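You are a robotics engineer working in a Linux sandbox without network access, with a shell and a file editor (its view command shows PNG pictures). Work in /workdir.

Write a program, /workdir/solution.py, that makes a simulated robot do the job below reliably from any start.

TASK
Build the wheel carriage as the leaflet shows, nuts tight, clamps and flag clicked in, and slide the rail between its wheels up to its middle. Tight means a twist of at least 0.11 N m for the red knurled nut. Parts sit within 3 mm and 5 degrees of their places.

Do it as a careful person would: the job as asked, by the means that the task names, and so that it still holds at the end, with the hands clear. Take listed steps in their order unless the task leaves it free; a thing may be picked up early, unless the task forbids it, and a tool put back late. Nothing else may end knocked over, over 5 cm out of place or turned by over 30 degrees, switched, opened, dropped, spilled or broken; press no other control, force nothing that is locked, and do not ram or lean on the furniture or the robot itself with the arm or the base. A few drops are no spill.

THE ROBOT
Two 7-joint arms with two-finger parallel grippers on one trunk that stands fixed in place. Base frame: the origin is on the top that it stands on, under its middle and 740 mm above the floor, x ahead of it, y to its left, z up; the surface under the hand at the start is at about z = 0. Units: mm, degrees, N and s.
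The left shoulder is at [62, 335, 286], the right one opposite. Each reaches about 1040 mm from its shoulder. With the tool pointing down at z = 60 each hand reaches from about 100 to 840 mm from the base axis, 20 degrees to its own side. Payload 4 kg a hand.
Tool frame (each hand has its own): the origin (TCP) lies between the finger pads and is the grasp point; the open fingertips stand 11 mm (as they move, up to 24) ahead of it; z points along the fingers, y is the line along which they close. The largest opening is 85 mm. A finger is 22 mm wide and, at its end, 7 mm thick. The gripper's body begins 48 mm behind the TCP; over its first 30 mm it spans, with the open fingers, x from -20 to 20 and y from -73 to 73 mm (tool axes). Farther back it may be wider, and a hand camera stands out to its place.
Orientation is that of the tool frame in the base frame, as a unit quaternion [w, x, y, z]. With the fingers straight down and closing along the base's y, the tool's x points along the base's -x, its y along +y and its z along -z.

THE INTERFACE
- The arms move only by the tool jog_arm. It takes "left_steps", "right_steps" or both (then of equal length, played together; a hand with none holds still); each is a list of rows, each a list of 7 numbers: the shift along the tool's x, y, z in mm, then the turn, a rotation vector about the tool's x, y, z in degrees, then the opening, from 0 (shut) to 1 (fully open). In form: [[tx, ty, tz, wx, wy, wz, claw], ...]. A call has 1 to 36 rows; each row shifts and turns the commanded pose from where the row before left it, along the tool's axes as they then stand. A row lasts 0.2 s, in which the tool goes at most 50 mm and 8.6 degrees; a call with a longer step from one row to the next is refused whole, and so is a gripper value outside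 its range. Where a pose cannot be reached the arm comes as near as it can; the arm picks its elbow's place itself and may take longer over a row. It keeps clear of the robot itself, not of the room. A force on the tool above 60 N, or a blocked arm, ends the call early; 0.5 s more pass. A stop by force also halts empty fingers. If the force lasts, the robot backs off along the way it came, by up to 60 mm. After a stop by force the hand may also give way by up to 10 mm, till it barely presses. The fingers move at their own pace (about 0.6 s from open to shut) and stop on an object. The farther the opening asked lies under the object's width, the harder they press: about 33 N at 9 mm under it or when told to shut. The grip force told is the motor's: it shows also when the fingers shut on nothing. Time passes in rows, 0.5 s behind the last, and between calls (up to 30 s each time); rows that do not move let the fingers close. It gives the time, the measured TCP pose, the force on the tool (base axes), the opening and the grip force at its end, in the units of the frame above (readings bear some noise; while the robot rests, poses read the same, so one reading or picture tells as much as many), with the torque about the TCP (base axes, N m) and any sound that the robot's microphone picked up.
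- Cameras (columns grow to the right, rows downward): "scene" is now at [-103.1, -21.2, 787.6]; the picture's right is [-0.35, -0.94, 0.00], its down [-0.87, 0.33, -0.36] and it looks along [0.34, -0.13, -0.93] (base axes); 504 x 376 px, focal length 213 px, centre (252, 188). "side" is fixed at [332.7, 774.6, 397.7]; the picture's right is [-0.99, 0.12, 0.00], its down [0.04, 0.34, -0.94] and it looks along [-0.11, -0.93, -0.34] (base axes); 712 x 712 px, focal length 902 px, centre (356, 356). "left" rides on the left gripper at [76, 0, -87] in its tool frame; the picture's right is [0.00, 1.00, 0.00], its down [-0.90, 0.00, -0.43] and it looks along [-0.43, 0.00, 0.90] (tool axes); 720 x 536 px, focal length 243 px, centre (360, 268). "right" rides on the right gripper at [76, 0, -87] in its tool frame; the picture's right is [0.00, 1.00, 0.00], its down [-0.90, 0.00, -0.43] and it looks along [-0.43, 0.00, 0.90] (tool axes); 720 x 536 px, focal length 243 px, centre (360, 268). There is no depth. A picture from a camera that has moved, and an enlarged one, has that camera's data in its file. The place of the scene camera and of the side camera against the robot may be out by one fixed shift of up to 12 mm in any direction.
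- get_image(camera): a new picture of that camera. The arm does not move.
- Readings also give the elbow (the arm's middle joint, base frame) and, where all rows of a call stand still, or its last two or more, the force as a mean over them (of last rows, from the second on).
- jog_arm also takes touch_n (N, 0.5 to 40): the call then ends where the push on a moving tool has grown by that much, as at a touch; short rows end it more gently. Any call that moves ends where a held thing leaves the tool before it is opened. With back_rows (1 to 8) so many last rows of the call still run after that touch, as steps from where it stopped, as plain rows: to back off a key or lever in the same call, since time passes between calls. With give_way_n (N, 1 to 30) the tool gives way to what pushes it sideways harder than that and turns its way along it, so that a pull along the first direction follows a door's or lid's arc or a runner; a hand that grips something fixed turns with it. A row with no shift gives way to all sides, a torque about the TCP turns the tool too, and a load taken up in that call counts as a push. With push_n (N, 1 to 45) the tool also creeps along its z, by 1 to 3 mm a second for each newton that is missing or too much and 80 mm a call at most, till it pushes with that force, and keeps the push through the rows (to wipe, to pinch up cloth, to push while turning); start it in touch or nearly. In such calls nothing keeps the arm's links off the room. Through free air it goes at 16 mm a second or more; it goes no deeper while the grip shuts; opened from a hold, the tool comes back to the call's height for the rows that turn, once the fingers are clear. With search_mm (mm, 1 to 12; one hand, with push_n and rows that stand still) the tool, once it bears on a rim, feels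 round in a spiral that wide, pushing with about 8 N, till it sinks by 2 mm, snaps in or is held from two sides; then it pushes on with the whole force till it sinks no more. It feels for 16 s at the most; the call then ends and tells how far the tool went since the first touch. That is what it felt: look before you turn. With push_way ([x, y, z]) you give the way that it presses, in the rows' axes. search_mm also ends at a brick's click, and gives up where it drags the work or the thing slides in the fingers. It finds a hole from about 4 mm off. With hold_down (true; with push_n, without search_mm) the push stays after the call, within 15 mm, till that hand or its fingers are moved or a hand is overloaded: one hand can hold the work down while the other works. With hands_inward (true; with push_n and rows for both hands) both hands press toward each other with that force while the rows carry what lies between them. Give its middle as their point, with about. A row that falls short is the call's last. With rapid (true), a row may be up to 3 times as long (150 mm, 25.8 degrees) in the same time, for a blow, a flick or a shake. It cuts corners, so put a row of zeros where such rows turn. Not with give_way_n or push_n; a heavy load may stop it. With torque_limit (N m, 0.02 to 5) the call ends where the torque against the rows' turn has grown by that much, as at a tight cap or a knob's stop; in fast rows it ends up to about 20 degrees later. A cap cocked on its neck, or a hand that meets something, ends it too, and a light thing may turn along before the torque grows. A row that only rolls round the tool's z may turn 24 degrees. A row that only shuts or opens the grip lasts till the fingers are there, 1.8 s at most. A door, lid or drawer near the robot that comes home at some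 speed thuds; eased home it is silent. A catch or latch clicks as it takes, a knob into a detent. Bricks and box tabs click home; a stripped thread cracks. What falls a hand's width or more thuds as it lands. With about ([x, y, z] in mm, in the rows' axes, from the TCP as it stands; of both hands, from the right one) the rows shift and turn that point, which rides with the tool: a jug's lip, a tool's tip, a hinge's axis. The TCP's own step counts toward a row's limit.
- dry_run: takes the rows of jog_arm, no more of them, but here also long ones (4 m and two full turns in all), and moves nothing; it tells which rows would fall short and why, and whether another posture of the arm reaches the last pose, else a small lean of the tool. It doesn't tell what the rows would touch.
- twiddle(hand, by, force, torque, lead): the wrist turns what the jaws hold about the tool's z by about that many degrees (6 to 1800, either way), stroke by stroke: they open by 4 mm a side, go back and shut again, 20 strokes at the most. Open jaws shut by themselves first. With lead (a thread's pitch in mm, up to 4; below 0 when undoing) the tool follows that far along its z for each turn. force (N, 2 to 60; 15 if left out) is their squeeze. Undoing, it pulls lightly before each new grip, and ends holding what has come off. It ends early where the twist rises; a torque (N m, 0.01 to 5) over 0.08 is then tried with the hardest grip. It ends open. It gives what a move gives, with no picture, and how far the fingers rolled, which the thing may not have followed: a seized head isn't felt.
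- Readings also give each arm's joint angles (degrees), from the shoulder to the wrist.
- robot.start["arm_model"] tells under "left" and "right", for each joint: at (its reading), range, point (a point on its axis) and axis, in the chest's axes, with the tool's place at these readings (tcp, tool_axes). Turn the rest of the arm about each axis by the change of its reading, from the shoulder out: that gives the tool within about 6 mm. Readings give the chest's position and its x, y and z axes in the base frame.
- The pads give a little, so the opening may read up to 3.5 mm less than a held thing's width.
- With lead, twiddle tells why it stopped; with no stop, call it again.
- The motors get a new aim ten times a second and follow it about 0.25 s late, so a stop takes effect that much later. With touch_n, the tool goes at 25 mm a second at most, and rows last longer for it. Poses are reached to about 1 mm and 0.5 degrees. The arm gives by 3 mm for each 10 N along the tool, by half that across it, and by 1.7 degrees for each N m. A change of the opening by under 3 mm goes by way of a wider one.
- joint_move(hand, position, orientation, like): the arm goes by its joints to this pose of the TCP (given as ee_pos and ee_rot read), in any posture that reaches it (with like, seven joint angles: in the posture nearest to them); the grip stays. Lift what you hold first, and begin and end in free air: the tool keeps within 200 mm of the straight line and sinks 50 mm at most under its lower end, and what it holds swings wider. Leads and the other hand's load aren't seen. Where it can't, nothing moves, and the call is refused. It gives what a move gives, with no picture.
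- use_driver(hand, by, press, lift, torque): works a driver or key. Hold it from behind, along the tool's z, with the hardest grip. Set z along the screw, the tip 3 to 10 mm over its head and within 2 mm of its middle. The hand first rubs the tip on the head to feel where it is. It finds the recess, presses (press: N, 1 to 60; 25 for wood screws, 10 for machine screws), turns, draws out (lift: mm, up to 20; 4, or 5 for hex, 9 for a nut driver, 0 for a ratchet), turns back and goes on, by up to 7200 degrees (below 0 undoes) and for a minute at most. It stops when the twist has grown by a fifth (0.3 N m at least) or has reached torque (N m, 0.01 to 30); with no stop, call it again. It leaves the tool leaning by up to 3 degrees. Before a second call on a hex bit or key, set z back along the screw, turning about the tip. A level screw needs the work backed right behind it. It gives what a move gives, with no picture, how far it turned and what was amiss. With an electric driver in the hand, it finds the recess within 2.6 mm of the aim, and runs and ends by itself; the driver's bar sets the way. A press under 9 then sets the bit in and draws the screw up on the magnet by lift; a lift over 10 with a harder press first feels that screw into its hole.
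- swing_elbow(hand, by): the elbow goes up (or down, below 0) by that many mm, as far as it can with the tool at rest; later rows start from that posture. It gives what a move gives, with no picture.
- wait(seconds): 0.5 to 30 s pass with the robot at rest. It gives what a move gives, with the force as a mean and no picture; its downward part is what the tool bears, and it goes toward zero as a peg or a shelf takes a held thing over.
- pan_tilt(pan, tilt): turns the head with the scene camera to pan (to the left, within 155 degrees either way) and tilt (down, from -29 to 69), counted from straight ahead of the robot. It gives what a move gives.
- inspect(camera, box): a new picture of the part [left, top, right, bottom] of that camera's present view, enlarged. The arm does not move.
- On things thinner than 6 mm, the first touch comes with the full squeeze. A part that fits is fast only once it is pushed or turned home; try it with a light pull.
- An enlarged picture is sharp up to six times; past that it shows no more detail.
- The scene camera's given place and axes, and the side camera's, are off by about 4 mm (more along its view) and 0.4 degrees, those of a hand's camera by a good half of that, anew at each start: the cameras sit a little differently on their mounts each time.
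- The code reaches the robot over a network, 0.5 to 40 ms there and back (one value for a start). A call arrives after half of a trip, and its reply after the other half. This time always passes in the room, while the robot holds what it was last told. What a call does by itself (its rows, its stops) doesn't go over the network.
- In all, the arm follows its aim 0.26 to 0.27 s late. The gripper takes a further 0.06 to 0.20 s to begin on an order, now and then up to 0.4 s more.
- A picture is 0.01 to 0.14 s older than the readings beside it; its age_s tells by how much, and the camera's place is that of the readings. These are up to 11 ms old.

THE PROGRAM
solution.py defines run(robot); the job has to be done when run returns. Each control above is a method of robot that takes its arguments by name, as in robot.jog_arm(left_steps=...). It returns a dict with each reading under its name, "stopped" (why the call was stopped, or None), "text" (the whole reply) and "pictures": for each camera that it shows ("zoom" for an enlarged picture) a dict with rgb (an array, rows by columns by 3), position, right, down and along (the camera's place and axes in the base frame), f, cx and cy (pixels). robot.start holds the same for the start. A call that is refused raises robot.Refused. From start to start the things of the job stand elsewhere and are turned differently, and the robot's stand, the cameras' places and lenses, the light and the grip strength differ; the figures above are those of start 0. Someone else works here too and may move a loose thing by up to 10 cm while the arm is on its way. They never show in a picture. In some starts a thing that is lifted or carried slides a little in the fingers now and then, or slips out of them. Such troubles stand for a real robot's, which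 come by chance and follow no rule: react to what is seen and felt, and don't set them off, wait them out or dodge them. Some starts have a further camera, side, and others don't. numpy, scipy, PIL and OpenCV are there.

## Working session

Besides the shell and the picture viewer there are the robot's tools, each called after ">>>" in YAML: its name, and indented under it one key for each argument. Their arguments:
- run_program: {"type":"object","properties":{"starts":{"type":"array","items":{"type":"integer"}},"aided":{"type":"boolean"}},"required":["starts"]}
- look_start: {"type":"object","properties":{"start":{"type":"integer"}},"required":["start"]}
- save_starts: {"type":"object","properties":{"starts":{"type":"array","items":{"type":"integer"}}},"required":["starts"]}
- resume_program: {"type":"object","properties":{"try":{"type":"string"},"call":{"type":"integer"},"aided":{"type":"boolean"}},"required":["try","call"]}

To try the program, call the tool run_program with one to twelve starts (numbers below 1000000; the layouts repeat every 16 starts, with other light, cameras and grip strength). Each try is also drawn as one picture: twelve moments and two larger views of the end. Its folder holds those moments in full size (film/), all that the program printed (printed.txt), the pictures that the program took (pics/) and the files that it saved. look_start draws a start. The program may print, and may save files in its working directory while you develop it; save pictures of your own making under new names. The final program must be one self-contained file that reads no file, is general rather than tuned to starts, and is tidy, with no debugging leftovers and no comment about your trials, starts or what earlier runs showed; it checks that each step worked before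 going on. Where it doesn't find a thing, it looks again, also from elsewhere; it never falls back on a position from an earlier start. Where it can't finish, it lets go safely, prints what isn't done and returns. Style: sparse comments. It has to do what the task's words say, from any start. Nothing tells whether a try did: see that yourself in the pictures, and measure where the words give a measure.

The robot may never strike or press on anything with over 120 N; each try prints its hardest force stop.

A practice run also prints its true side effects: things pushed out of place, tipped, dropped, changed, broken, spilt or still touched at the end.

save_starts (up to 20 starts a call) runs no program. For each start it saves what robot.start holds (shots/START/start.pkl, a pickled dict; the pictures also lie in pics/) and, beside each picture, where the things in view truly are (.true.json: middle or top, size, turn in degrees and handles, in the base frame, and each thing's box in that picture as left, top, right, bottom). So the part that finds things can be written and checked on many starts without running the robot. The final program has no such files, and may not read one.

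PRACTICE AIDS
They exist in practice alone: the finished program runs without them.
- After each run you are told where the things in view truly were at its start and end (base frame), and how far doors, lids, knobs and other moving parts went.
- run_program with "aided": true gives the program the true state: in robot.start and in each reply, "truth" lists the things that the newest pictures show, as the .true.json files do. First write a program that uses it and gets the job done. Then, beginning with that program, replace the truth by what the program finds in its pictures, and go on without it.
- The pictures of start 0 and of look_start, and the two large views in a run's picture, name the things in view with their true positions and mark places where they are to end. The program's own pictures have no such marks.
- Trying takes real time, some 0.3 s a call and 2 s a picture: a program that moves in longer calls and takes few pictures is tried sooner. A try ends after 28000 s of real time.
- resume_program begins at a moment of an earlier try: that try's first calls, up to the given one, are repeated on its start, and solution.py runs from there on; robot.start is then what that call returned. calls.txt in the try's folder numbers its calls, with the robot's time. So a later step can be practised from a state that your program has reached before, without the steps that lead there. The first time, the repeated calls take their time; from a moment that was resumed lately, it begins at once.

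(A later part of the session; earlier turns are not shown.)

```bash
cd /workdir && cat dev/p1*.py dev/p2*.py
```

```text
"""Builds the wheel carriage shown on the leaflet and slides the rail in.

Poses are 4x4 matrices in the base frame. Lengths are in mm, angles in degrees.
"""
import collections
import contextlib
import functools
import itertools

import cv2
import numpy as np
from scipy.ndimage import gaussian_filter1d, map_coordinates
from scipy.optimize import least_squares
from scipy.spatial.transform import Rotation


class Trouble(Exception):
    """A step went wrong; it may be tried again."""


# ---------------------------------------------------------------- geometry

UP = np.array([0.0, 0.0, 1.0])
inv = np.linalg.inv
norm = np.linalg.norm


def unit(v):
    return np.asarray(v, float) / max(norm(v), 1e-9)


def wrap(angle, period=360.0):
    return (angle + period / 2) % period - period / 2


def bearing(v):
    return np.degrees(np.arctan2(v[1], v[0]))


def heading(angle):
    return np.array([np.cos(np.radians(angle)), np.sin(np.radians(angle)), 0.0])


def angle_between(a, b):
    return np.degrees(np.arccos(np.clip(unit(a) @ unit(b), -1, 1)))


def shift(x=0.0, y=0.0, z=0.0):
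    T = np.eye(4)
    T[:3, 3] = x, y, z
    return T


def turn(x=0.0, y=0.0, z=0.0):
    T = np.eye(4)
    T[:3, :3] = cv2.Rodrigues(np.radians(np.array([x, y, z], float)))[0]
    return T


def rotvec(T):
    return np.degrees(Rotation.from_matrix(T[:3, :3]).as_rotvec())


def level(x, y, z, yaw):
    return shift(x, y, z) @ turn(z=yaw)


def moved(T, points):
    return np.asarray(points, float) @ T[:3, :3].T + T[:3, 3]


def at(T, position):
    T = T.copy()
    T[:3, 3] = position
    return T


def raised(T, by):
    return shift(z=by) @ T


def swing_to(a, b):
    """The least turn that takes direction a to direction b."""
    axis = np.cross(a, b)
    if norm(axis) < 1e-6:
        axis = np.cross(a, [0.6, 0.8, 0.0])
    return turn(*unit(axis) * angle_between(a, b))


def downward(position, yaw, lean=0.0):
    """Tool pointing down, its camera towards yaw; a lean above 0 tips the wrist to the camera's side."""
    return level(*position, yaw) @ turn(y=lean) @ turn(x=180)


def disc(radius, z, corners=32, centre=(0, 0), phase=0.0):
    a = np.radians(phase) + np.arange(corners) * 2 * np.pi / corners
    return np.stack([centre[0] + radius * np.cos(a), centre[1] + radius * np.sin(a), np.full(corners, float(z))], 1)


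def oblong(length, width, z, radius=0.0, centre=(0, 0)):
    points = []
    for k, (sx, sy) in enumerate([(1, 1), (-1, 1), (-1, -1), (1, -1)]):
        middle = np.array([centre[0] + sx * (length / 2 - radius), centre[1] + sy * (width / 2 - radius), z])
        points += [middle + radius * heading(90 * k + a) for a in np.linspace(0, 90, 4 if radius else 1)]
    return np.array(points)


def block(length, width, low, high, radius=0.0, centre=(0, 0)):
    return np.vstack([oblong(length, width, z, radius, centre) for z in (low, high)])


def brick(length, width, low, high, chamfer):
    return np.vstack([block(length, width, low + chamfer, high - chamfer, chamfer), block(length - 2 * chamfer, width - 2 * chamfer, low, high)])


def lathe(*profile, **options):
    return np.vstack([disc(radius, z, **options) for radius, z in profile])


# ---------------------------------------------------------------- pictures

MOUNT = shift(75.7, 0, -87.2) @ turn(y=-25.5) @ turn(z=90)
HAND_PICTURE, HAND_FOCUS = np.array([720, 536]), 243.4


class View:
    """A picture and its camera; error is how the camera really sits on its mount."""

    def __init__(self, picture, error=None):
        self.rgb, self.f = picture["rgb"], picture["f"]
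        self.centre = np.array([picture["cx"], picture["cy"]], float)
        u, _, vt = np.linalg.svd(np.stack([picture[k] for k in ("right", "down", "along")], 1))
        self.told = shift(*picture["position"])
        self.told[:3, :3] = u @ vt
        self.tool = self.told @ inv(MOUNT)
        self.covers, self.maps, self.bench = [], {}, None
        self.correct(np.zeros(6) if error is None else error)

    def correct(self, error):
        self.camera = self.told @ shift(*error[:3]) @ turn(*error[3:])
        self.eye = self.camera[:3, 3]

    def project(self, points):
        p = (np.asarray(points, float) - self.eye) @ self.camera[:3, :3]
        return self.centre + self.f * p[..., :2] / np.maximum(p[..., 2:], 1.0)

    def onto(self, pixels, z):
        """Where the rays through these pixels meet the level z."""
        xy = (np.asarray(pixels, float) - self.centre) / self.f
        ray = np.concatenate([xy, np.ones_like(xy[..., :1])], -1) @ self.camera[:3, :3].T
        return self.eye + ray * (z - self.eye[2]) / np.minimum(ray[..., 2:], -1e-3)

    def pixels_per_mm(self, point):
        return self.f / max((point - self.eye) @ self.camera[:3, 2], 1.0)

    def inside(self, pixels, margin=0):
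        size = np.array(self.rgb.shape[1::-1])
        return np.all((pixels > margin) & (pixels < size - margin), -1)

    def cue(self, name):
        """A map that is high on things of the named look."""
        if name not in self.maps:
            r, g, b = np.moveaxis(self.rgb.astype(np.float32) + 6, 2, 0)
            total = r + g + b
            self.maps[name] = {
                "grey": lambda: np.log(b / r),
                "light": lambda: np.log(total),
                "dark": lambda: -np.log(total),
                "blue": lambda: 2 * (b - r) / total,
                "red": lambda: 2 * (r - g) / total,
                "brass": lambda: np.log(g / b),
            }[name]()
        return self.maps[name]

    def hidden(self, covers=()):
        """The pixels that the fingers or these bodies take up."""
        image = np.zeros(self.rgb.shape[:2], np.uint8)
        for cover in [*self.covers, *covers]:
            if ((cover - self.eye) @ self.camera[:3, 2]).max() > 0:
                paint(image, self.project(cover))
        return cv2.dilate(image, np.ones((5, 5))) > 0

    def likeness(self, kind):
        """From 0 to 1, how much each pixel looks like a kind of part."""
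        if "tint" not in self.maps:
            self.maps["tint"] = np.moveaxis(tints(cv2.GaussianBlur(self.rgb, (0, 0), 0.9)) - self.bench, 2, 0)
        if kind not in self.maps:
            self.maps[kind] = np.float32(kind.looks(*self.maps["tint"]) * ~self.hidden())
        return self.maps[kind]

    def flat(self, frame, half, step):
        """Redness, yellowness and lightness on a grid in a frame's level, and where the picture shows it."""
        u, v = np.meshgrid(*(np.arange(-round(h / step), round(h / step) + 1) * step for h in half))
        pixels = self.project(moved(frame, np.stack([u, v, 0 * u], -1))).astype(np.float32) - 0.5
        rgb = cv2.GaussianBlur(self.rgb, (0, 0), max(0.4 * step * self.pixels_per_mm(frame[:3, 3]), 0.5))
        shown = cv2.remap(np.uint8(~self.hidden()), pixels, None, cv2.INTER_NEAREST) > 0
        return tints(cv2.remap(rgb, pixels, None, cv2.INTER_LINEAR)), shown


def paint(image, pixels):
    """Fills the convex hull of the pixels with ones."""
    return cv2.fillConvexPoly(image, np.int32(16 * np.clip(pixels[hull(pixels)] - 0.5, -2e4, 2e4)), 1, shift=4)


def tints(rgb):
    r, g, b = np.moveaxis(np.log(rgb.astype(np.float32) + 6), -1, 0)
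    return np.stack([r - g, g - b, (r + g + b) / 3], -1)


def bench_tint(tint):
    """The tint of the bare bench among these."""
    tint = tint.reshape(-1, 3)
    wood = (abs(tint[:, 0] - 0.25) < 0.25) & (abs(tint[:, 1] - 0.62) < 0.3) & (tint[:, 2] > 3.8)
    return np.median(tint[wood] if wood.any() else tint, 0)


def sample(image, pixels):
    return map_coordinates(image, [pixels[..., 1] - 0.5, pixels[..., 0] - 0.5], order=1, mode="nearest")


def hull(pixels):
    return cv2.convexHull(pixels.astype(np.float32), returnPoints=False).ravel()


def depth_inside(polygon, pixels):
    """How far pixels lie inside a convex polygon."""
    edge = np.roll(polygon, -1, 0) - polygon
    inward = np.stack([-edge[:, 1], edge[:, 0]], 1) / np.maximum(norm(edge, axis=1), 1e-9)[:, None]
    return np.min(pixels @ inward.T - np.sum(polygon * inward, 1), -1)


def outline(view, T, solids, covers=(), spacing=4.0):
    """Points (in the thing's frame) and picture normals along the visible outline of convex solids."""
    seen = [view.project(moved(T, s)) for s in solids]
    corners = [hull(p) for p in seen]
    polygons = [p[c] for p, c in zip(seen, corners)]
    fronts = [p[hull(p)] for p in (view.project(c) for c in [*covers, *view.covers])]
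    points, normals = [], []
    for k, (solid, a) in enumerate(zip(solids, corners)):
        b = np.roll(a, -1)
        edge = seen[k][b] - seen[k][a]
        length = np.maximum(norm(edge, axis=1), 1e-9)
        along = np.r_[0, np.cumsum(length)]
        s = np.arange(spacing / 2, along[-1], max(spacing, along[-1] / 400))
        i = np.searchsorted(along, s) - 1
        t = ((s - along[i]) / length[i])[:, None]
        pixels = seen[k][a[i]] + t * edge[i]
        keep = view.inside(pixels, 3)
        for polygon in polygons[:k] + polygons[k + 1:]:
            keep &= depth_inside(polygon, pixels) < -0.5
        for polygon in fronts:
            keep &= depth_inside(polygon, pixels) < -4
        depth = np.maximum((moved(T, solid) - view.eye) @ view.camera[:3, 2:3], 1.0)
        t = t * depth[a[i]] / (t * depth[a[i]] + (1 - t) * depth[b[i]])
        points.append((solid[a[i]] * (1 - t) + solid[b[i]] * t)[keep])
        normals.append((edge[i, ::-1] * [1, -1] / length[i, None])[keep])
    return np.vstack(points), np.vstack(normals)


def find_edges(view, cue, pixels, normals, reach):
    """The strongest fall of the cue near each pixel, along its normal. Without a cue any change counts."""
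    s = np.arange(-reach - 2, reach + 2.01, 0.5)
    across = normals[:, ::-1] * [1, -1]
    where = pixels[:, None, None] + s[:, None, None] * normals[:, None, None] + np.arange(-2, 3)[:, None] * across[:, None, None]

    def fall(name):
        return -2 * gaussian_filter1d(sample(view.cue(name), where).mean(2), 1.8, axis=1, order=1)

    slope = fall(cue) if cue else np.hypot(fall("light"), fall("grey"))
    k = np.argmax((slope * np.exp(-0.5 * (s / reach) ** 2))[:, 4:-4], 1) + 4
    before, peak, after = (slope[np.arange(len(k)), k + d] for d in (-1, 0, 1))
    offset = np.clip(0.5 * (before - after) / np.minimum(before - 2 * peak + after, -1e-9), -1, 1)
    return pixels + normals * (s[k] + offset / 2)[:, None], peak


def fit_edges(views, shape, pose_of, x, reaches, prior=None, covers=(), adjust=None):
    """Refines x so that the shape, a list of (solids, cue) at pose_of(x), lies on the pictures' edges.

    Gives x and the share of the outline that lies on an edge. Reaches are in mm.
    """
    x = np.array(x, float)
    share = 0.0
    for reach in reaches:
        if adjust:
            adjust(x)
        T, matches, total = pose_of(x), [], 0
        for view in views:
            scale = view.pixels_per_mm(T[:3, 3])
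            for solids, cue in shape:
                points, normals = outline(view, T, solids, covers)
                total += len(points)
                if len(points):
                    found, strength = find_edges(view, cue, view.project(moved(T, points)), normals, max(reach * scale, 2.0))
                    keep = strength > 0.012
                    matches.append((view, points[keep], normals[keep], found[keep], scale))
        if sum(len(m[1]) for m in matches) < 12:
            return x, 0.0

        def misses(v):
            if adjust:
                adjust(v)
            pose = pose_of(v)
            return np.concatenate([np.sum((view.project(moved(pose, p)) - found) * n, 1) / scale
                                   for view, p, n, found, scale in matches])

        for _ in range(3):
            weight = 1 / np.sqrt(1 + (misses(x) / max(0.1, reach / 4)) ** 2)
            x = least_squares(lambda v: np.r_[misses(v) * weight, prior(v) if prior else []], x, max_nfev=4).x
        share = np.sum(abs(misses(x)) < 0.3) / total
    return x, share


# ---------------------------------------------------------------- arms

UPPER_ARM, FOREARM, WRIST = 420.8, 314.4, 309.5
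FULL_OPENING = 85.0


def tip_length(opening):
    """How far the fingertips stand ahead of the TCP."""
    return np.interp(opening, [0, 18, 24, 40, 58, 68, 85], [24.3, 24.3, 23.9, 22.6, 19.5, 17.1, 11.0])


def hand_boxes(opening):
    """One half of the hand: x, y and z ranges in the tool frame, and the berth that each box is given."""
    w, t = opening / 2, tip_length(opening)
    return [((-11, 11), (w, w + 7), (t - 38, t), 0),
            ((-8, 8), (w + 7, w + 13), (t - 38, t - 6), 0),
            ((-14, 14), (w, w + 24), (t - 49, t - 38), 2),
            ((-19, 19), (max(w - 10, 0), min(w + 36, 70)), (-48, t - 49), 2),
            ((-20, 20), (0, min(w + 46, 72)), (-90, -48), 3),
            ((-36, 36), (0, 36), (-140, -90), 4),
            ((-53, -28), (0, 18), (-120, -80), 4),
            ((38, 102), (0, 16), (-125, -83), 4),
            ((0, 92), (0, 42), (-205, -155), 6),
            ((-40, 40), (0, 40), (-350, -140), 10)]


@functools.lru_cache(None)
def hand_shape(opening):
    """Points on the hand's surface in the tool frame, with their berths as a fourth column."""
    points = []
    for *ranges, berth in hand_boxes(opening):
        grid = np.array(list(itertools.product(*(np.linspace(a, b, int((b - a) / (5 + 4 * berth)) + 2) for a, b in ranges))))
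        outer = np.isclose(grid[:, :, None], ranges).any((1, 2)) & (grid[:, 1] > 0)
        points.append(np.c_[grid[outer], np.full(outer.sum(), berth)])
    half = np.vstack(points)
    return np.vstack([half, half * [1, -1, 1, 1]])


def swing_and_yaw(T):
    swing = swing_to(-UP, T[:3, 2])
    return rotvec(swing), bearing(swing[:3, :3].T @ T[:3, 0])


class Arm:
    def __init__(self, robot, side):
        self.robot, self.side = robot, side
        self.sign = 1 if side == "left" else -1
        self.model = {key: np.array(value) for key, value in robot.start["arm_model"][side].items()}
        self.chest = shift(*robot.start["chest position"])
        self.shoulder = moved(self.chest, [*self.model["point"][0, :2], self.model["point"][1, 2]])
        self.camera_error, self.bias, self.pictures = np.zeros(6), np.zeros(3), 0
        self.bench = self.carriage = None
        self.parked = self.snapped = False
        self.opening = FULL_OPENING
        self.note(robot.start)
        self.lose_aim()

    def note(self, reply):
        self.reply = reply
        self.snapped |= "snap" in reply["text"]
        w, x, y, z = reply[self.side + "_ee_rot"]
        self.pose = shift(*reply[self.side + "_ee_pos"] + self.bias) @ turn(*np.degrees(Rotation.from_quat([x, y, z, w]).as_rotvec()))
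        self.width = reply[self.side + "_grip_width"]
        self.joints = np.array(reply[self.side + "_joint angles"])
        return reply

    def lose_aim(self):
        """The commanded pose is known only from the readings; doubt is its variance in x, y, z and turn."""
        self.aim, self.doubt = self.pose, np.full(4, 4.0)

    def reach(self, T):
        return T[:3, 3] - WRIST * T[:3, 2] - self.shoulder

    def posture(self, T):
        """Joint angles with the elbow up, and how far (mm or degrees) they keep from their limits."""
        reach = self.reach(T)
        distance, azimuth = norm(reach), bearing(reach)
        elbow = np.arccos(np.clip((distance ** 2 - UPPER_ARM ** 2 - FOREARM ** 2) / (2 * UPPER_ARM * FOREARM), -1, 1))
        lift = np.degrees(np.arctan2(norm(reach[:2]), reach[2]) - np.arctan2(FOREARM * np.sin(elbow), UPPER_ARM + FOREARM * np.cos(elbow)))
        W = (turn(z=azimuth) @ turn(y=lift + np.degrees(elbow))).T @ T @ turn(z=180)
        j5, j6, j7 = bearing(W[:2, 2]), angle_between(W[:3, 2], UP), bearing([-W[2, 0], W[2, 1]])
        if abs(j5) > 120:
            j5, j6, j7 = wrap(j5 + 180), -j6, wrap(j7 + 180)
        joints = np.array([-self.sign * azimuth, lift, 0.0, np.degrees(elbow), self.sign * j5, j6, self.sign * j7])
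        return joints, min(distance - 246, 725 - distance, norm(reach[:2]) - 125, 135 - abs(azimuth), 113 - abs(j6), 165 - abs(j7))

    def chain(self, joints):
        """A point on each joint's axis, the axes, and the tool's pose."""
        T, points, axes = self.chest, [], []
        for point, axis, angle in zip(self.model["point"], self.model["axis"], joints - self.model["at"]):
            points.append(moved(T, point))
            axes.append(T[:3, :3] @ axis)
            step = turn(*axis * angle)
            T = T @ at(step, point - step[:3, :3] @ point)
        tool = shift(*self.model["tcp"])
        tool[:3, :3] = self.model["tool_axes"].T
        return np.array(points), np.array(axes), T @ tool

    def track(self, joints, goal):
        """The joint angles after a row to goal; the arm gets there with the least motion of its joints."""
        for _ in range(2):
            points, axes, T = self.chain(joints)
            jacobian = np.vstack([np.cross(axes, T[:3, 3] - points).T / 1000, axes.T])
            miss = np.r_[np.degrees(goal[:3, 3] - T[:3, 3]) / 1000, rotvec(goal @ inv(T))]
            joints = joints + jacobian.T @ np.linalg.solve(jacobian @ jacobian.T + 1e-5 * np.eye(6), miss)
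        return joints

    def leeway(self, joints):
        low, high = self.model["range"].T
        return np.minimum(joints - low, high - joints).min()

    def links(self, joints):
        """The upper arm and the forearm as points with berths."""
        points = self.chain(joints)[0]
        line = np.vstack([np.linspace(points[1], points[3], 5)[1:], np.linspace(points[3], points[5], 4)[1:]])
        return np.c_[line, np.full(len(line), 55)]

    def swing_elbow(self):
        self.note(self.robot.swing_elbow(hand=self.side, by=200))

    def within_reach(self, T):
        """The pose, shifted on its level till the wrist is neither too near the shoulder nor too far."""
        reach = self.reach(T)
        near, far = (np.sqrt(max(d ** 2 - reach[2] ** 2, 0)) for d in (250, 722))
        radius = norm(reach[:2])
        return shift(*heading(bearing(reach)) * (np.clip(radius, max(near, 150), max(far, 150)) - radius)) @ T

    def rows(self, poses):
        rows, last = [], self.aim
        for T in poses:
            step = inv(last) @ T
            rows.append([float(v) for v in (*step[:3, 3], *rotvec(step), np.clip(self.opening / FULL_OPENING, 0, 1))])
            last = T
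        return {self.side + "_steps": rows}

    def can_follow(self, poses):
        some = poses[::-(len(poses) // 36 + 1)][::-1]
        return "would fall short" not in self.robot.dry_run(**self.rows(some))["text"]

    def follow(self, poses, still=0, **options):
        """Plays one row a pose, then some still rows. Gives the reason of a stop, or None."""
        poses = list(poses) or [self.aim]
        poses += [poses[-1]] * still
        for k in range(0, len(poses), 36):
            part, start = poses[k:k + 36], self.aim
            self.note(self.robot.jog_arm(**self.rows(part), **options))
            stopped = self.reply["stopped"] or ("out of reach" if "out of reach" in self.reply["text"] else None)
            self.aim = part[-1]
            if stopped and "row's line" in stopped:
                way = unit(part[-1][:3, 3] - start[:3, 3])
                self.aim = at(self.aim, start[:3, 3] + way * (way @ (self.pose[:3, 3] - start[:3, 3])))
                self.doubt[:3] += way ** 2
            elif stopped or set(options) - {"touch_n"}:
                self.lose_aim()
            if stopped:
                return stopped
        return None

    def steps(self, start, goal, pace=40.0, turning=7.5):
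        rotation = rotvec(inv(start) @ goal)
        way = goal[:3, 3] - start[:3, 3]
        n = int(np.ceil(max(norm(way) / pace, norm(rotation) / turning, 1)))
        return [at(start @ turn(*rotation * k / n), start[:3, 3] + way * k / n) for k in range(1, n + 1)]

    def line(self, goal, pace=30.0, still=0, **options):
        return self.follow(self.steps(self.aim, goal, pace), still, **options)

    def settle(self, noise=0.3):
        """In free air: lets the reading, which has this variance, correct what is believed of the commanded pose."""
        off = np.r_[self.pose[:3, 3] - self.aim[:3, 3], 0]
        twist = rotvec(inv(self.aim) @ self.pose)
        off[3] = 2 * norm(twist)
        self.doubt += 0.03 + 0.5 * (off ** 2 > 12 * noise)
        gain = self.doubt / (self.doubt + noise)
        self.doubt *= 1 - gain
        self.aim = at(self.aim @ turn(*twist * gain[3]), self.aim[:3, 3] + (off * gain)[:3])

    def grip(self, opening, still=1):
        self.opening = opening
        self.follow([self.aim], still)
        return self.width

    def unwind(self):
        """Rolls the hand back from near the end of its last joint."""
        _, axes, T = self.chain(self.joints)
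        roll = (np.clip(self.joints[6], -120, 120) - self.joints[6]) * np.sign(axes[6] @ T[:3, 2])
        self.line(self.aim @ turn(z=roll), still=2)
        self.settle()

    def jump(self, T):
        """Goes by the joints to a pose, with the elbow up."""
        x, y, z, w = Rotation.from_matrix(T[:3, :3]).as_quat()
        try:
            self.note(self.robot.joint_move(hand=self.side, position=(T[:3, 3] - self.bias).tolist(),
                                            orientation=[w, x, y, z], like=self.posture(T)[0].tolist()))
        except self.robot.Refused:
            return False
        self.lose_aim()
        if not self.reply["stopped"]:
            self.aim, self.doubt = T, np.full(4, 0.2)
        return not self.reply["stopped"]

    def sweep(self, start, goal, pace=36.0):
        """Poses from start to goal that keep the wrist within reach and the last joint off its stop."""
        (swing_a, yaw_a), (swing_b, yaw_b) = swing_and_yaw(start), swing_and_yaw(goal)
        azimuth_a, azimuth_b = bearing(self.reach(start)), bearing(self.reach(goal))
        turning = wrap(yaw_b - azimuth_b) - wrap(yaw_a - azimuth_a) + wrap(azimuth_b - azimuth_a)
        way = goal[:3, 3] - start[:3, 3]
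        n = int(np.ceil(max(norm(way) / pace, (abs(turning) + norm(swing_b - swing_a)) / 7.5, 1)))
        poses = [start]
        for t in np.arange(1, n + 1) / n:
            T = turn(*(swing_a + (swing_b - swing_a) * t)) @ downward([0, 0, 0], yaw_a + turning * t)
            T = at(T, start[:3, 3] + way * t)
            poses += self.steps(poses[-1], self.within_reach(T) if t < 1 else T, 48, 8.4)
        return poses[1:]

    def picture(self, box=None):
        if box is None:
            view = View(self.robot.get_image(camera=self.side)["pictures"][self.side], self.camera_error)
        else:
            view = View(self.robot.inspect(camera=self.side, box=[int(v) for v in box])["pictures"]["zoom"], self.camera_error)
        for *ranges, _ in hand_boxes(max(self.width, 0))[:5]:
            view.covers += [moved(view.tool, np.array(list(itertools.product(*ranges))) * [1, s, 1]) for s in (1, -1)]
        view.bench = self.bench
        self.agree_with(view)
        return view

    def agree_with(self, view):
        """The readings are off from the camera's place by a small fixed shift, which is averaged out of them."""
        self.pictures += 1
        step = np.clip(view.tool[:3, 3] - self.pose[:3, 3], -1.5, 1.5) / min(self.pictures, 8)
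        self.bias, self.pose, self.aim = self.bias + step, shift(*step) @ self.pose, shift(*step) @ self.aim

    def look(self, point, span):
        """A picture that is enlarged round a point till it is about span mm high."""
        p = moved(inv(self.pose @ MOUNT @ shift(*self.camera_error[:3])), point)
        scale = HAND_FOCUS / p[2]
        size = HAND_PICTURE / np.clip(HAND_PICTURE[1] / (span * scale), 1.2, 6)
        corner = np.clip(HAND_PICTURE / 2 + p[:2] * scale - size / 2, 0, HAND_PICTURE - size)
        return self.picture([*corner, *(corner + size)])
```

```bash
cd /workdir && cat dev/p4*.py
```

```text
# ---------------------------------------------------------------- the parts

Grip = collections.namedtuple("Grip", "direction width length low high lowest price along", defaults=[0.0, 0.0])


def ramp(x, low, high):
    return np.clip((x - low) / (high - low), 0, 1)


class Kind:
    """A kind of part, in a frame at the middle of its underside.

    solids: convex bodies; cue: what shows their outline; marks: outlines on its faces, as (normal, outlines, cue).
    looks: from a pixel's tint against the bench's to its likeness. period: after what turn it is the same; 0 if round.
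    grips: pairs of faces that the pads may take, with the lowest place of the fingertips.
    tumbles: the other ways in which it can lie.
    """

    def __init__(self, name, count, solids, cue, looks, period, grips, marks=(), tumbles=()):
        self.name, self.count, self.solids, self.cue, self.looks, self.period = name, count, solids, cue, looks, period
        self.grips, self.marks = grips, list(marks)
        corners = np.vstack(solids)
        self.size = np.ptp(corners, axis=0)
        self.middle = self.size[2] / 2 * UP
        self.radius = norm(corners[:, :2], axis=1).max()
        self.ring, self.large = period <= 60, self.radius > 30
        self.skin = np.unique(np.round(np.vstack([corners * [t, 1, 1] for t in (1, 0.7, 0.35, 0)]) / 2), axis=0) * 2
        self.rests = [(self.resting(shift()), period)] + [(self.resting(T), 360) for T in tumbles]

    def bottom(self, pose):
        return moved(pose, np.vstack(self.solids))[:, 2].min()

    def resting(self, T):
        T = T @ shift(*-self.middle)
        return raised(T, -self.bottom(T))

    def copies(self, pose):
        """The poses that look the same."""
        return [pose @ turn(z=angle) for angle in range(0, 360, self.period or 15)]


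def pale(r, y, light):
    return ramp(-y, 0.08, 0.2) * (abs(r) < 0.35)


def ivory(r, y, light):
    """Lighter or warmer than the grey tray."""
    return ramp(y + 0.25 * np.maximum(light + 0.15, 0), -0.35, -0.3) * ramp(-y, 0.09, 0.15) * ramp(light, -0.9, -0.5) * (abs(r) < 0.3)


def blue(r, y, light):
    return ramp(-r, 0.3, 0.45) * ramp(-y, 0.5, 0.6)


def on_both_ends(radius, height, cue):
    return [(UP, [disc(radius, height)], cue), (-UP, [disc(radius, 0)], cue)]


SIDE, END, HEAD = turn(y=90), turn(x=90), turn(x=180)
FLAG_SLOT, CLAMP_SLOTS = (0, 18.56), [(29, -14), (-29, -14)]
SLOTS = [oblong(7.9, 4.2, 6, centre=FLAG_SLOT), *(oblong(5.1, 11.1, 6, centre=c) for c in CLAMP_SLOTS)]
GROOVE = np.array([[-1.6, 10, 11], [1.6, 10, 11], [1.6, 10, 19], [-1.6, 10, 19]])

SPACER = Kind("round spacer", 5, [lathe((5.5, 0), (5.8, 0.3), (5.8, 9.7), (5.5, 10))], "grey", pale, 0,
              [Grip(0, 11.7, 4, 0, 10, 1.2)], on_both_ends(3.2, 10, "dark"), [SIDE])
HEX = Kind("hex spacer", 1, [lathe((6.9, 0), (6.9, 9.7), (6.5, 10), corners=6, phase=30)], "brass",
           lambda r, y, light: ramp(y - r, 0.1, 0.2) * (r < 0.3), 60,
           [Grip(90, 12, 7, 0, 10, 1.2), Grip(0, 13.6, 3, 0, 10, 1.2, 8)], on_both_ends(3.2, 10, "dark"), [SIDE])
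WHEEL = Kind("guide wheel", 3, [lathe((9.7, 0), (12, 2.3), (12, 7.7), (9.7, 10))], "dark",
             lambda r, y, light: np.maximum(ramp(-light, 0.5, 0.8) * (abs(r) < 0.35), pale(r, y, light)), 0,
             [Grip(0, 24, 4, 2, 8, 1.2)], on_both_ends(8, 10, "light"), [SIDE])
NUT = Kind("red knurled nut", 3, [lathe((8.65, 4.5), (8.65, 12)), lathe((5, 0), (5, 4.5))], "red",
           lambda r, y, light: ramp(r, 0.3, 0.5) * (y < -0.1), 0,
           [Grip(0, 18, 4, 4, 12, 2.5)], on_both_ends(3.1, 12, "dark"), [SIDE, HEAD])
CLAMP = Kind("belt clamp", 2, [brick(13, 20, 6, 19.8, 0.6), brick(4.2, 10, 0, 7, 0.4)], "red",
             lambda r, y, light: ramp(r, 0.25, 0.4) * (y > -0.05), 180,
             [Grip(a, width, length, 6, 20, lowest) for a, width, length in ((0, 20, 13), (90, 13, 20)) for lowest in (9, 13.5)],
             [(UP, [oblong(3.6, 18, 20)], "dark"), *((heading(a), [moved(turn(z=a - 90), GROOVE)], "dark") for a in (90, -90))],
             [SIDE, END, HEAD])
FLAG = Kind("sensor flag", 1, [brick(14, 12, 6, 16.8, 0.7), brick(11.9, 2, 16, 29.8, 0.5), brick(6.7, 3.5, 0, 7, 0.4)], None, ivory, 180,
            [Grip(0, 12, 14, 6, 17, 8.5), Grip(90, 14, 12, 6, 17, 8.5)], tumbles=[SIDE, END])
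PLATE = Kind("top plate", 1, [block(80, 58, 0, 6, 1)], "blue", blue, 360, [Grip(a, 58, 18, 0, 6, -5) for a in (0, 180)],
             [(UP, [*(disc(3.14, 6, centre=b) for b in BOLTS), *SLOTS], "dark")])
RAIL = Kind("slotted rail", 1, [np.vstack([block(200, 18, 0, 20), block(200, 19.6, 1, 19)])], "blue", blue, 180, [Grip(0, 20, 18, 0, 20, 2, along=-62)])
KINDS = [RAIL, PLATE, WHEEL, NUT, CLAMP, HEX, SPACER, FLAG]


class Thing:
    """A loose part. While it is held, hold is the tool's pose in its frame."""

    def __init__(self, kind, pose, score=0.0):
        self.kind, self.pose, self.score, self.hold = kind, pose, score, None

    @property
    def middle(self):
        return moved(self.pose, self.kind.middle)

    @property
    def tilt(self):
        return angle_between(self.pose[:3, 2], UP)

    def meets(self, other):
        return norm((self.middle - other.middle)[:2]) < (40 if self.kind is other.kind and self.kind.large else 11)

    @property
    def bodies(self):
        return [moved(self.pose, solid) for solid in self.kind.solids]

    @property
    def solid(self):
        size = self.kind.size
        return Solid(self.pose, *size, radius=min(size[:2]) / 2 * self.kind.ring, berth=0.5)


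def match(view, kind, near, floors, reach):
    """Scores the ways in which a part could rest within reach of a point. Gives unlike (score, pose), the best first."""
    extent = norm(kind.size)
    per_mm = min(45 / extent + 0.5, view.pixels_per_mm(near))
    shrink = per_mm / view.pixels_per_mm(near)
    half, slack, rim = int(0.8 * extent * per_mm) + 6, int(reach * per_mm) + 1, 2 * int(1.5 * per_mm + 0.5) + 1
    corner = view.project(near) * shrink - half - slack
    window = cv2.warpAffine(cv2.GaussianBlur(view.likeness(kind), (0, 0), 0.4 / shrink),
                            np.c_[shrink * np.eye(2), (shrink - 1) / 2 - corner], (2 * (half + slack),) * 2)
    if kind.ring:
        window = cv2.morphologyEx(window, cv2.MORPH_CLOSE, cv2.getStructuringElement(cv2.MORPH_ELLIPSE, (int(4 * per_mm) * 2 + 1,) * 2))
    found = []
    for floor, (number, (rest, period)) in itertools.product(floors, enumerate(kind.rests)):
        height = floor + moved(rest, kind.middle)[2]
        start = view.onto(view.project(near), height)
        for yaw in np.arange(0, period or 1, min(12, 400 / extent)):
            T = level(*start[:2], floor, yaw) @ rest
            inner = np.zeros((2 * half,) * 2, np.float32)
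            for solid in kind.solids:
                paint(inner, view.project(moved(T, solid)) * shrink - corner - slack)
            ring = cv2.dilate(inner, np.ones((rim, rim))) - inner
            _, score, _, cell = cv2.minMaxLoc(cv2.matchTemplate(window, inner / inner.sum() - 0.7 * ring / ring.sum(), cv2.TM_CCORR))
            there = view.onto(view.project(start) + (np.array(cell) - slack) / shrink, height)
            found.append((score + 0.08 * (number == 0), shift(*there - start) @ T, number, yaw, period or 1))
    best = []
    for one in sorted(found, key=lambda one: -one[0]):
        alike = [other for other in best if other[2] == one[2]]
        if len(alike) < 2 and all(abs(wrap(one[3] - other[3], one[4])) > 40 for other in alike):
            best.append(one)
    return [one[:2] for one in best if one[0] > best[0][0] - 0.2]


def spot(view, kinds, covers, floors):
    """The parts that a picture shows whole. floors(kind, point) gives the levels on which one may rest."""
    hidden, found = view.hidden(covers), []
    hidden[[0, -1]] = hidden[:, [0, -1]] = True
    for kind in kinds:
        mask = np.uint8(view.likeness(kind) > 0.5)
        mask = cv2.morphologyEx(mask, cv2.MORPH_OPEN, np.ones((3, 3) if kind is not FLAG else (5, 5)))
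        mask = cv2.morphologyEx(mask, cv2.MORPH_CLOSE, np.ones((7, 7)))
        for contour in cv2.findContours(mask, cv2.RETR_EXTERNAL, cv2.CHAIN_APPROX_NONE)[0]:
            rim = contour[:, 0]
            near = np.r_[cv2.minAreaRect(np.float32(view.onto(rim + 0.5, kind.middle[2])[:, :2]))[0], kind.middle[2]]
            area = cv2.contourArea(contour) / view.pixels_per_mm(near) ** 2 / np.prod(np.sort(kind.size)[1:])
            if 0.2 < area < 3 and hidden[rim[:, 1], rim[:, 0]].mean() < 0.03 and norm(near - view.eye) < 600:
                ways = match(view, kind, near, floors(kind, near), 6)
                score, pose = max(ways, key=lambda way: way[0] + 0.2 * (kind.ring and way[1][2, 2] > 0.9))
                if score > (0.7 if kind.large else 0.55):
                    found.append(Thing(kind, pose, score))
    return found


def refine(views, kind, pose, doubt, axes=None, reaches=(2.5, 1.2, 0.5), covers=()):
    """Fits a part's pose to the pictures. doubt: how far it may be out along and about the given axes."""
    frame = at(shift() if axes is None else axes, moved(pose, kind.middle))
    free, rest = np.flatnonzero(doubt), inv(frame) @ pose

    def pose_of(x):
        step = np.zeros(6)
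        step[free] = x
        return frame @ shift(*step[:3]) @ turn(*step[3:]) @ rest

    shape = [(kind.solids, kind.cue)] + facing(views, kind, pose)
    x, share = fit_edges(views, shape, pose_of, np.zeros(len(free)), reaches, lambda x: 0.4 * x / np.array(doubt)[free], covers)
    return share, pose_of(x)


def refit(view, kind, pose, offsets, doubt, axes):
    """The best of the fits that begin at these offsets along the given axes."""
    fits = [refine([view], kind, shift(*axes[:3, :3] @ offset) @ pose, doubt, axes) for offset in offsets]
    return max(fits, key=lambda fit: fit[0] - 0.01 * norm(fit[1][:3, 3] - pose[:3, 3]))


def facing(views, kind, pose):
    """The marks that all the cameras see."""
    return [(outlines, cue) for normal, outlines, cue in kind.marks
            if all(angle_between(view.eye - pose[:3, 3], pose[:3, :3] @ normal) < 55 for view in views)]


def in_and_round(view, image, pose, solids):
    """The means of a map of the picture inside some bodies and just outside them."""
    inner, shown = np.zeros(image.shape, np.uint8), ~view.hidden()
    for solid in solids:
        paint(inner, view.project(moved(pose, solid)))
    rim = 2 * int(1.5 * view.pixels_per_mm(pose[:3, 3]) + 0.5) + 1
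    outer = cv2.dilate(inner, np.ones((rim, rim))) > inner
    return [image[part & shown].sum() / max((part & shown).sum(), 30) for part in (inner > 0, outer)]


def presence(view, kind, pose):
    """From 0 to 1, how well the picture shows the part at this pose."""
    inside, outside = in_and_round(view, view.likeness(kind), pose, kind.solids)
    return inside - 0.7 * outside


def marked(view, kind, pose):
    """How clearly the part's marks stand out."""
    return max((np.clip(np.subtract(*in_and_round(view, view.cue(cue), pose, outlines)), 0, 0.3)
                for outlines, cue in facing([view], kind, pose)), default=0.0)


def locate(views, kind, near, floors, reach=12):
    """A part near a point, or None. With several views it may lie askew and at any height."""
    def fit(start, tilting):
        spins = kind.period or abs(start[2, 2]) < 0.5
        doubt = [3, 3, 4 * several, 3 * tilting, 3 * tilting, 10 * bool(spins)]
        share, pose = refine(views, kind, start, doubt, reaches=(3 + kind.radius / 30, 2, 1, 0.5))
        score = np.mean([presence(view, kind, pose) + marked(view, kind, pose) for view in views])
        sunk = np.clip(min(floors) - 1.5 - kind.bottom(pose), 0, 3)
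        return Thing(kind, pose, score + 0.5 * share + 0.05 * pose[2, 2] - 0.05 * sunk)

    several = len(views) > 1
    fits = [(fit(start, several), start) for view in views for score, start in match(view, kind, near, floors, reach) if score > 0.4]
    thing, start = max(fits, key=lambda one: one[0].score, default=(None, None))
    if thing is None or thing.score < (0.95 if kind.ring else 0.7):
        return None
    if several and angle_between(thing.pose[2, :3], start[2, :3]) < 5:
        return fit(shift(*thing.middle) @ swing_to(thing.pose[:3, :3] @ start[2, :3], UP) @ shift(*-thing.middle) @ thing.pose, False)
    return thing
```

```bash
cd /workdir && cat dev/p3*.py dev/p5*.py
```

```text
# ---------------------------------------------------------------- the room

BOLTS = np.array([[0, -20.9], [22, 20.9], [-22, 20.9]])
BOLT_TIP = 64.0
JIG_BASE = block(123.4, 99.3, 1.8, 5.2, 4)
FAR = 40.0


class Solid:
    """A prism with round corners; its pose is that of the middle of its foot."""

    def __init__(self, pose, length, width, height, radius=0.0, berth=0.0):
        self.inverse, self.height, self.radius, self.berth = inv(pose), height, radius, berth
        self.core = np.array([length, width]) / 2 - radius
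        self.corners = moved(pose, block(length, width, 0, height, radius))
        self.low, self.high = self.corners.min(0) - FAR - berth, self.corners.max(0) + FAR + berth

    def gap(self, points, steep=1.0):
        p = moved(self.inverse, points)
        q = abs(p[..., :2]) - self.core
        side = norm(np.maximum(q, 0), axis=-1) + np.minimum(q.max(-1), 0) - self.radius
        return np.maximum(side, steep * (abs(p[..., 2] - self.height / 2) - self.height / 2)) - self.berth


def post(pose, radius, height, berth=0.0):
    return Solid(pose, 2 * radius, 2 * radius, height, radius, berth)


def gaps(solids, poses, shape, steep=1.0):
    """How far a shape stays from the solids and the bench at each pose. Gaps in height count steep times."""
    poses = np.array(poses)
    points = shape[:, :3] @ poses[:, :3, :3].transpose(0, 2, 1) + poses[:, None, :3, 3]
    gap = points[..., 2] * steep
    low, high = (points - shape[:, 3:]).min(1), (points + shape[:, 3:]).max(1)
    for solid in solids:
        near = np.all((high > solid.low) & (low < solid.high), 1)
        if near.any():
            gap[near] = np.minimum(gap[near], solid.gap(points[near], steep))
    return np.minimum((gap - shape[:, 3]).min(1), FAR)


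def trunk(arms):
    """The robot's mast and the columns of its arms."""
    return [post(shift(), 52, 42, 3), post(shift(), 42, 87, 4), Solid(shift(-25, 0, 86), 192, 52, 22, 0, 5),
            post(shift(-10, 0, 106) @ turn(y=-14.7), 18, 330, 15), post(shift(-100, 0, 400), 40, 450, 15),
            *(post(shift(*arm.shoulder[:2]), 52, 350, 12) for arm in arms)]


def stencil(length, width, yaw, step, size):
    return paint(np.zeros((size, size), np.float32), moved(turn(z=yaw), oblong(length, width, 0))[:, :2] / step + size / 2)


def find_jig(view, around, half, step):
    """The jig is a grey oblong with bare bench round it. Its y axis points away from the robot."""
    tint, shown = view.flat(shift(*around, 5), half, step)
    bench = bench_tint(tint[shown])
    grey = np.float32(shown & (tint[..., 1] < 0.5 * bench[1]) & (tint[..., 0] < bench[0]) & (tint[..., 2] < bench[2] - 0.1))
    wood = np.float32(~shown | (tint[..., 1] > 0.65 * bench[1]) & (tint[..., 2] > bench[2] - 0.7))
    size, best = int(120 / step) * 2 + 1, (0.0, None)
    for yaw in np.arange(-180, 0, step):
        inner = stencil(120, 96, yaw, step, size)
        ring = stencil(160, 136, yaw, step, size) - stencil(126, 102, yaw, step, size)
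        score = cv2.filter2D(grey, -1, inner / inner.sum()) * cv2.filter2D(wood, -1, ring / ring.sum())
        _, top, _, cell = cv2.minMaxLoc(score)
        if top > best[0]:
            best = top, level(*(around + (np.array(cell) - np.array(score.shape[::-1]) // 2) * step), 0, yaw)
    return best[1] if best[0] > 0.7 else None


def bench_edge(view, jig, distance, half, length):
    """The middle of a straight edge beyond the jig where the bench gives way to something pale."""
    step, best = 2.0, (0.0, None)
    for yaw in np.arange(-12, 12.1, 0.75):
        frame = jig @ level(0, distance, 0, yaw)
        tint, shown = view.flat(frame, half, step)
        limit = 0.65 * bench_tint(tint[shown])[1]
        pale, wood = np.float32(shown & (tint[..., 1] < limit) & (tint[..., 0] > -0.05)), np.float32(tint[..., 1] >= limit)
        edge = (np.roll(pale, -1, 0) + np.roll(pale, -5, 0)) * (np.roll(wood, 1, 0) + np.roll(wood, 4, 0)) / 4
        edge[:6] = edge[-6:] = 0
        _, top, _, cell = cv2.minMaxLoc(cv2.blur(edge, (int(length / step), 1), borderType=cv2.BORDER_CONSTANT))
        if top > best[0]:
            best = top, frame @ shift(*(np.array(cell) - np.array(edge.shape[::-1]) // 2) * step)
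    return best[1] if best[0] * length > 150 else None


def find_furniture(view, jig):
    """The leaflet on its stand and the wall behind it."""
    foot, wall = bench_edge(view, jig, 230, (440, 90), 420), bench_edge(view, jig, 430, (800, 100), 1600)
    if foot is None or wall is None:
        return None
    return [Solid(foot @ turn(x=-31) @ shift(y=100), 440, 200, 325, 0, 4), Solid(wall @ shift(y=100), 4000, 200, 1500, 0, 10)]

# ---------------------------------------------------------------- getting about

Option = collections.namedtuple("Option", "price arm poses opening part hold grip", defaults=[None] * 4)


def bolt_shapes(lows):
    return [lathe((2.55, low), (2.55, BOLT_TIP - 1), (1.55, BOLT_TIP), corners=16, centre=b)
            for b, low in zip(BOLTS, lows) if low < BOLT_TIP]


def shortage(have, want):
    return np.maximum(want - have, 0) / want


class Cell:
    """The two arms, what stands round them, and how they get about. One arm works while the other is parked."""

    def __init__(self, robot):
        self.robot = robot
        self.arms = [Arm(robot, "right"), Arm(robot, "left")]
        self.trunk, self.furniture = trunk(self.arms), []
        self.things, self.held = [], None
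        self.wanted = {kind: kind.count for kind in KINDS}
        self.jig, self.fixtures, self.carriage_height = None, [], 68

    def known(self, only=None):
        """The loose parts: the likeliest of those seen. Where two kinds claim a spot, the plainer one has it."""
        chosen = []
        for kind in KINDS:
            free = [thing for thing in self.things if thing.kind is kind and not any(thing.meets(other) for other in chosen)]
            chosen += sorted(free, key=lambda thing: -thing.score)[:self.wanted[kind]]
        return [thing for thing in chosen if only in (None, thing.kind)]

    def surroundings(self, but=None):
        loose = [thing.solid for thing in self.known() if thing is not but and thing is not self.held]
        return [*self.trunk, *self.furniture, *self.fixtures, Solid(self.jig, 124, 100, 5.5), *loose]

    def solids(self, but=None):
        """Everything that stands in the way, with the carriage as one block."""
        return [*self.surroundings(but), Solid(self.jig, 92, 70, self.carriage_height)]

    def shape(self, arm):
        hand = hand_shape(round(max(arm.opening, arm.width)))
        if self.held is None or arm is not self.arm:
            return hand
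        points = moved(inv(self.held.hold), self.held.kind.skin)
        return np.vstack([hand, np.c_[points, np.zeros(len(points))]])

    def routes(self, arm, goal, least):
        """Ways to a pose on which the hand stays clear, the lowest first."""
        start, solids, shape = arm.aim, self.solids(), self.shape(arm)
        wanted = min(15, gaps(solids, [start, goal], shape).min() - 3)
        for via in ([], [self.jig[:3, 3]]):
            for height in [h for h in (0, 115, 150, 200, 260, 340, 400) if h >= least]:
                a, b = (arm.within_reach(raised(T, height - T[2, 3])) if height > T[2, 3] else T for T in (start, goal))
                middle = [arm.within_reach(downward([*p[:2], max(height, 150)], bearing(p - arm.shoulder))) for p in via]
                poses = arm.steps(start, a, 30) + [a] if a is not start else []
                for p, q in itertools.pairwise([a, *middle, b]):
                    poses += arm.sweep(p, q)
                poses += [b] + arm.steps(b, goal, 30) if b is not goal else []
                halves = [arm.steps(p, q, 20)[0] for p, q in itertools.pairwise([start, *poses])]
                if gaps(solids, poses + halves, shape).min() >= wanted:
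                    yield poses

    def elbow_room(self, arm, joints):
        return gaps(self.furniture, [shift()], arm.links(joints))[0]

    def first_leg(self, arm, poses):
        """The part of a way that can be gone before the elbow has to be lifted. None if lifting would not do."""
        def fine(joints):
            return arm.leeway(joints) > 2 and self.elbow_room(arm, joints) >= room and abs(joints[2]) < twist

        room, twist = min(25, self.elbow_room(arm, arm.joints) - 3), max(50, abs(arm.joints[2]) + 10)
        joints, lifts = arm.joints, []
        for k, (last, T) in enumerate(itertools.pairwise([arm.aim, *poses])):
            joints = arm.track(joints, T)
            if not fine(joints):
                joints = arm.track(arm.posture(last)[0], T)
                lifts.append(k)
                if not fine(joints) or len(lifts) > 3:
                    return None
        return poses[:max(lifts[0] - 3, 0)] if lifts else poses

    def right_elbow(self, arm, swing=True):
        """Brings the elbow up: by a move of the joints at a height where there is room for it, else by a swing."""
        solids, shape = self.solids(), self.shape(arm)
        for height in (190, 280, 400):
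            top = arm.within_reach(raised(arm.aim, max(height - arm.aim[2, 3], 0)))
            rise = arm.steps(arm.aim, top, 30)
            line = np.linspace(functools.reduce(arm.track, rise, arm.joints), arm.posture(top)[0], 12)
            if (arm.leeway(line[0]) > 0 and gaps(solids, rise, shape).min() > min(10, gaps(solids, [arm.aim], shape)[0] - 3)
                    and gaps(solids, [arm.chain(joints)[2] for joints in line], shape).min() > 25
                    and min(self.elbow_room(arm, joints) for joints in line) > min(15, self.elbow_room(arm, arm.joints) - 3)
                    and not arm.follow(rise) and arm.jump(top)):
                return
        if swing:
            arm.swing_elbow()

    def go(self, goal, then=(), arm=None):
        """Takes an arm to a pose from which it can go on through the poses then. False if there is no way."""
        arm, heights = arm or self.arm, [0, 150, 260]
        if abs(arm.joints[2]) > 35:
            self.right_elbow(arm)
        for _ in range(6):
            ways = (poses[:-1] + arm.steps([arm.aim, *poses][-2], goal, 12, 4) for poses in self.routes(arm, goal, heights[0]))
            way, leg = next(((way, leg) for way in ways if (leg := self.first_leg(arm, way)) is not None), (None, None))
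            if way is None:
                return False
            if leg and not arm.can_follow(leg):
                del heights[0]
                if not heights:
                    return False
                continue
            arm.parked = False
            if leg and (stopped := arm.follow(leg, 1)):
                raise Trouble(f"the {arm.side} arm was stopped on its way: {stopped}")
            if leg is way:
                arm.settle(1.5)
                return not then or arm.can_follow(list(then))
            self.right_elbow(arm)
        return False

    def unfold(self, arm):
        """An arm that stands bent the other way round is brought into the usual posture."""
        if arm.joints[1] < 0 and abs(wrap(arm.joints[0] - arm.posture(arm.pose)[0][0])) > 90:
            arm.line(raised(arm.aim, 400 - arm.aim[2, 3]))
            self.right_elbow(arm)

    def park(self, arm):
        if arm.parked:
            return
        spots = [downward([*(arm.shoulder + 230 * heading(a))[:2], 400], a) for a in arm.sign * np.array([80, 55, 30, 0, -25, -45, -60])]
        room = gaps(self.furniture, spots, hand_shape(85))
        if not any(self.go(spots[k], arm=arm) for k in np.argsort(-room, kind="stable") if room[k] > 15):
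            raise Trouble(f"the {arm.side} arm finds no way to its rest")
        if abs(arm.joints[2]) > 12:
            self.right_elbow(arm, swing=False)
        arm.parked = True

    def use(self, arm):
        if arm is not self.arm:
            self.park(self.arm)
            self.arm = arm

    def usable(self):
        return [self.arm] if self.held else [arm for arm in self.arms if arm.carriage is not None]

    def effort(self, arm, poses, change=2.5):
        """A price for working through these poses, or None if the arm cannot."""
        margin = min(arm.posture(T)[1] for T in poses)
        if margin < 0:
            return None
        turning = abs(wrap(bearing(poses[0][:2, 0]) - bearing(arm.aim[:2, 0])))
        return 2 * shortage(margin, 25) + (turning / 400 if arm is self.arm else change)

    def take_best(self, options):
        """Goes to the first pose of the cheapest option that is within reach."""
        for _ in range(10):
            if not options:
                break
            best = min(options, key=lambda option: option.price)
            self.use(best.arm)
            best.arm.opening = best.opening or best.arm.opening
            if self.go(best.poses[0], best.poses[1:]):
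                return best

            def likeness(other):
                return (other.arm is best.arm) * (0.3 + 3 * np.exp(-norm(rotvec(inv(other.poses[0]) @ best.poses[0])) / 25))

            options = [other._replace(price=other.price + likeness(other)) for other in options if other is not best]
        return None

    def view_from(self, point, distance, yaw=None, aside=40.0, arms=None):
        """Brings a hand camera to bear on a point, from the side of yaw if that can be."""
        options = []
        for arm in arms or self.usable():
            outward = bearing(point - arm.shoulder)
            poses = [(abs(swing) / 25 + (0 if yaw is None else abs(wrap(a - yaw)) / 25),
                      shift(*point) @ turn(*swing * heading(outward + 90)) @ downward([0, 0, 0], a) @ shift(-aside, 0, -distance))
                     for a in (yaw or 0) + np.arange(0, 360, 30) for swing in (0, -12, 12, -25, 25, -38)]
            poses = [(price + effort, T) for price, T in poses if (effort := self.effort(arm, [T])) is not None]
            if poses:
                room = gaps(self.solids(), [T for _, T in poses], self.shape(arm))
                options += [Option(price + 3 * shortage(gap, 25), arm, [T]) for (price, T), gap in zip(poses, room) if gap > 5]
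        return self.take_best(options) is not None

    def find_workplace(self):
        picture = self.robot.start["pictures"]["scene"]
        for pan in (-25, 25, 0, None):
            view = View(picture)
            self.jig = find_jig(view, np.array([400, 0]), (340, 600), 4)
            self.furniture = None if self.jig is None else find_furniture(view, self.jig)
            if self.furniture:
                return
            if pan is not None:
                for arm in self.arms:
                    arm.follow(arm.sweep(arm.aim, arm.within_reach(at(arm.aim, [*(arm.aim[:2, 3] + arm.shoulder[:2]) / 2, 480]))))
                self.robot.pan_tilt(pan=pan, tilt=65)
                picture = self.robot.get_image(camera="scene")["pictures"]["scene"]
        raise Trouble("the jig and the leaflet are not to be seen")

    def calibrate(self, arm):
        """Finds the jig and how the arm's camera sits, from pictures taken round the jig."""
        views, outward = [], bearing(self.jig[:3, 3] - arm.shoulder)
        for yaw, distance, aside in ((110, 135, 60), (35, 110, 15), (-35, 135, 60), (-110, 110, 15)):
            if self.view_from(self.jig[:3, 3] + 20 * UP, distance, outward + arm.sign * -yaw, aside, [arm]):
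                views.append(arm.look(self.jig[:3, 3] + 15 * UP, 200))
                if len(views) == 1:
                    seen = find_jig(views[0], self.jig[:2, 3], (110, 110), 1.5)
                    self.jig = self.jig if seen is None else seen
        if len(views) < 3:
            return False

        def adjust(x):
            for view in views:
                view.correct(x[3:])

        fits = [fit_edges(views, [([JIG_BASE], "grey"), (bolt_shapes([16] * 3), "light")], lambda x: level(x[0], x[1], 0, x[2]),
                          [*self.jig[:2, 3], bearing(self.jig[:2, 0]) + flip, *np.zeros(6)], [5, 2.5, 1, 0.5],
                          lambda x: np.r_[x[3:6] / 5, x[6:] / 0.6], adjust=adjust) for flip in (0, 180)]
        x, share = max(fits, key=lambda fit: fit[1])
        if share < 0.5:
            return False
        arm.camera_error = x[3:]
        arm.bench = bench_tint(tints(views[0].rgb))
        arm.carriage = level(x[0], x[1], 0, x[2])
        self.jig = level(x[0], x[1], 0, wrap(x[2] + 90, 180) - 90)
        return True
```

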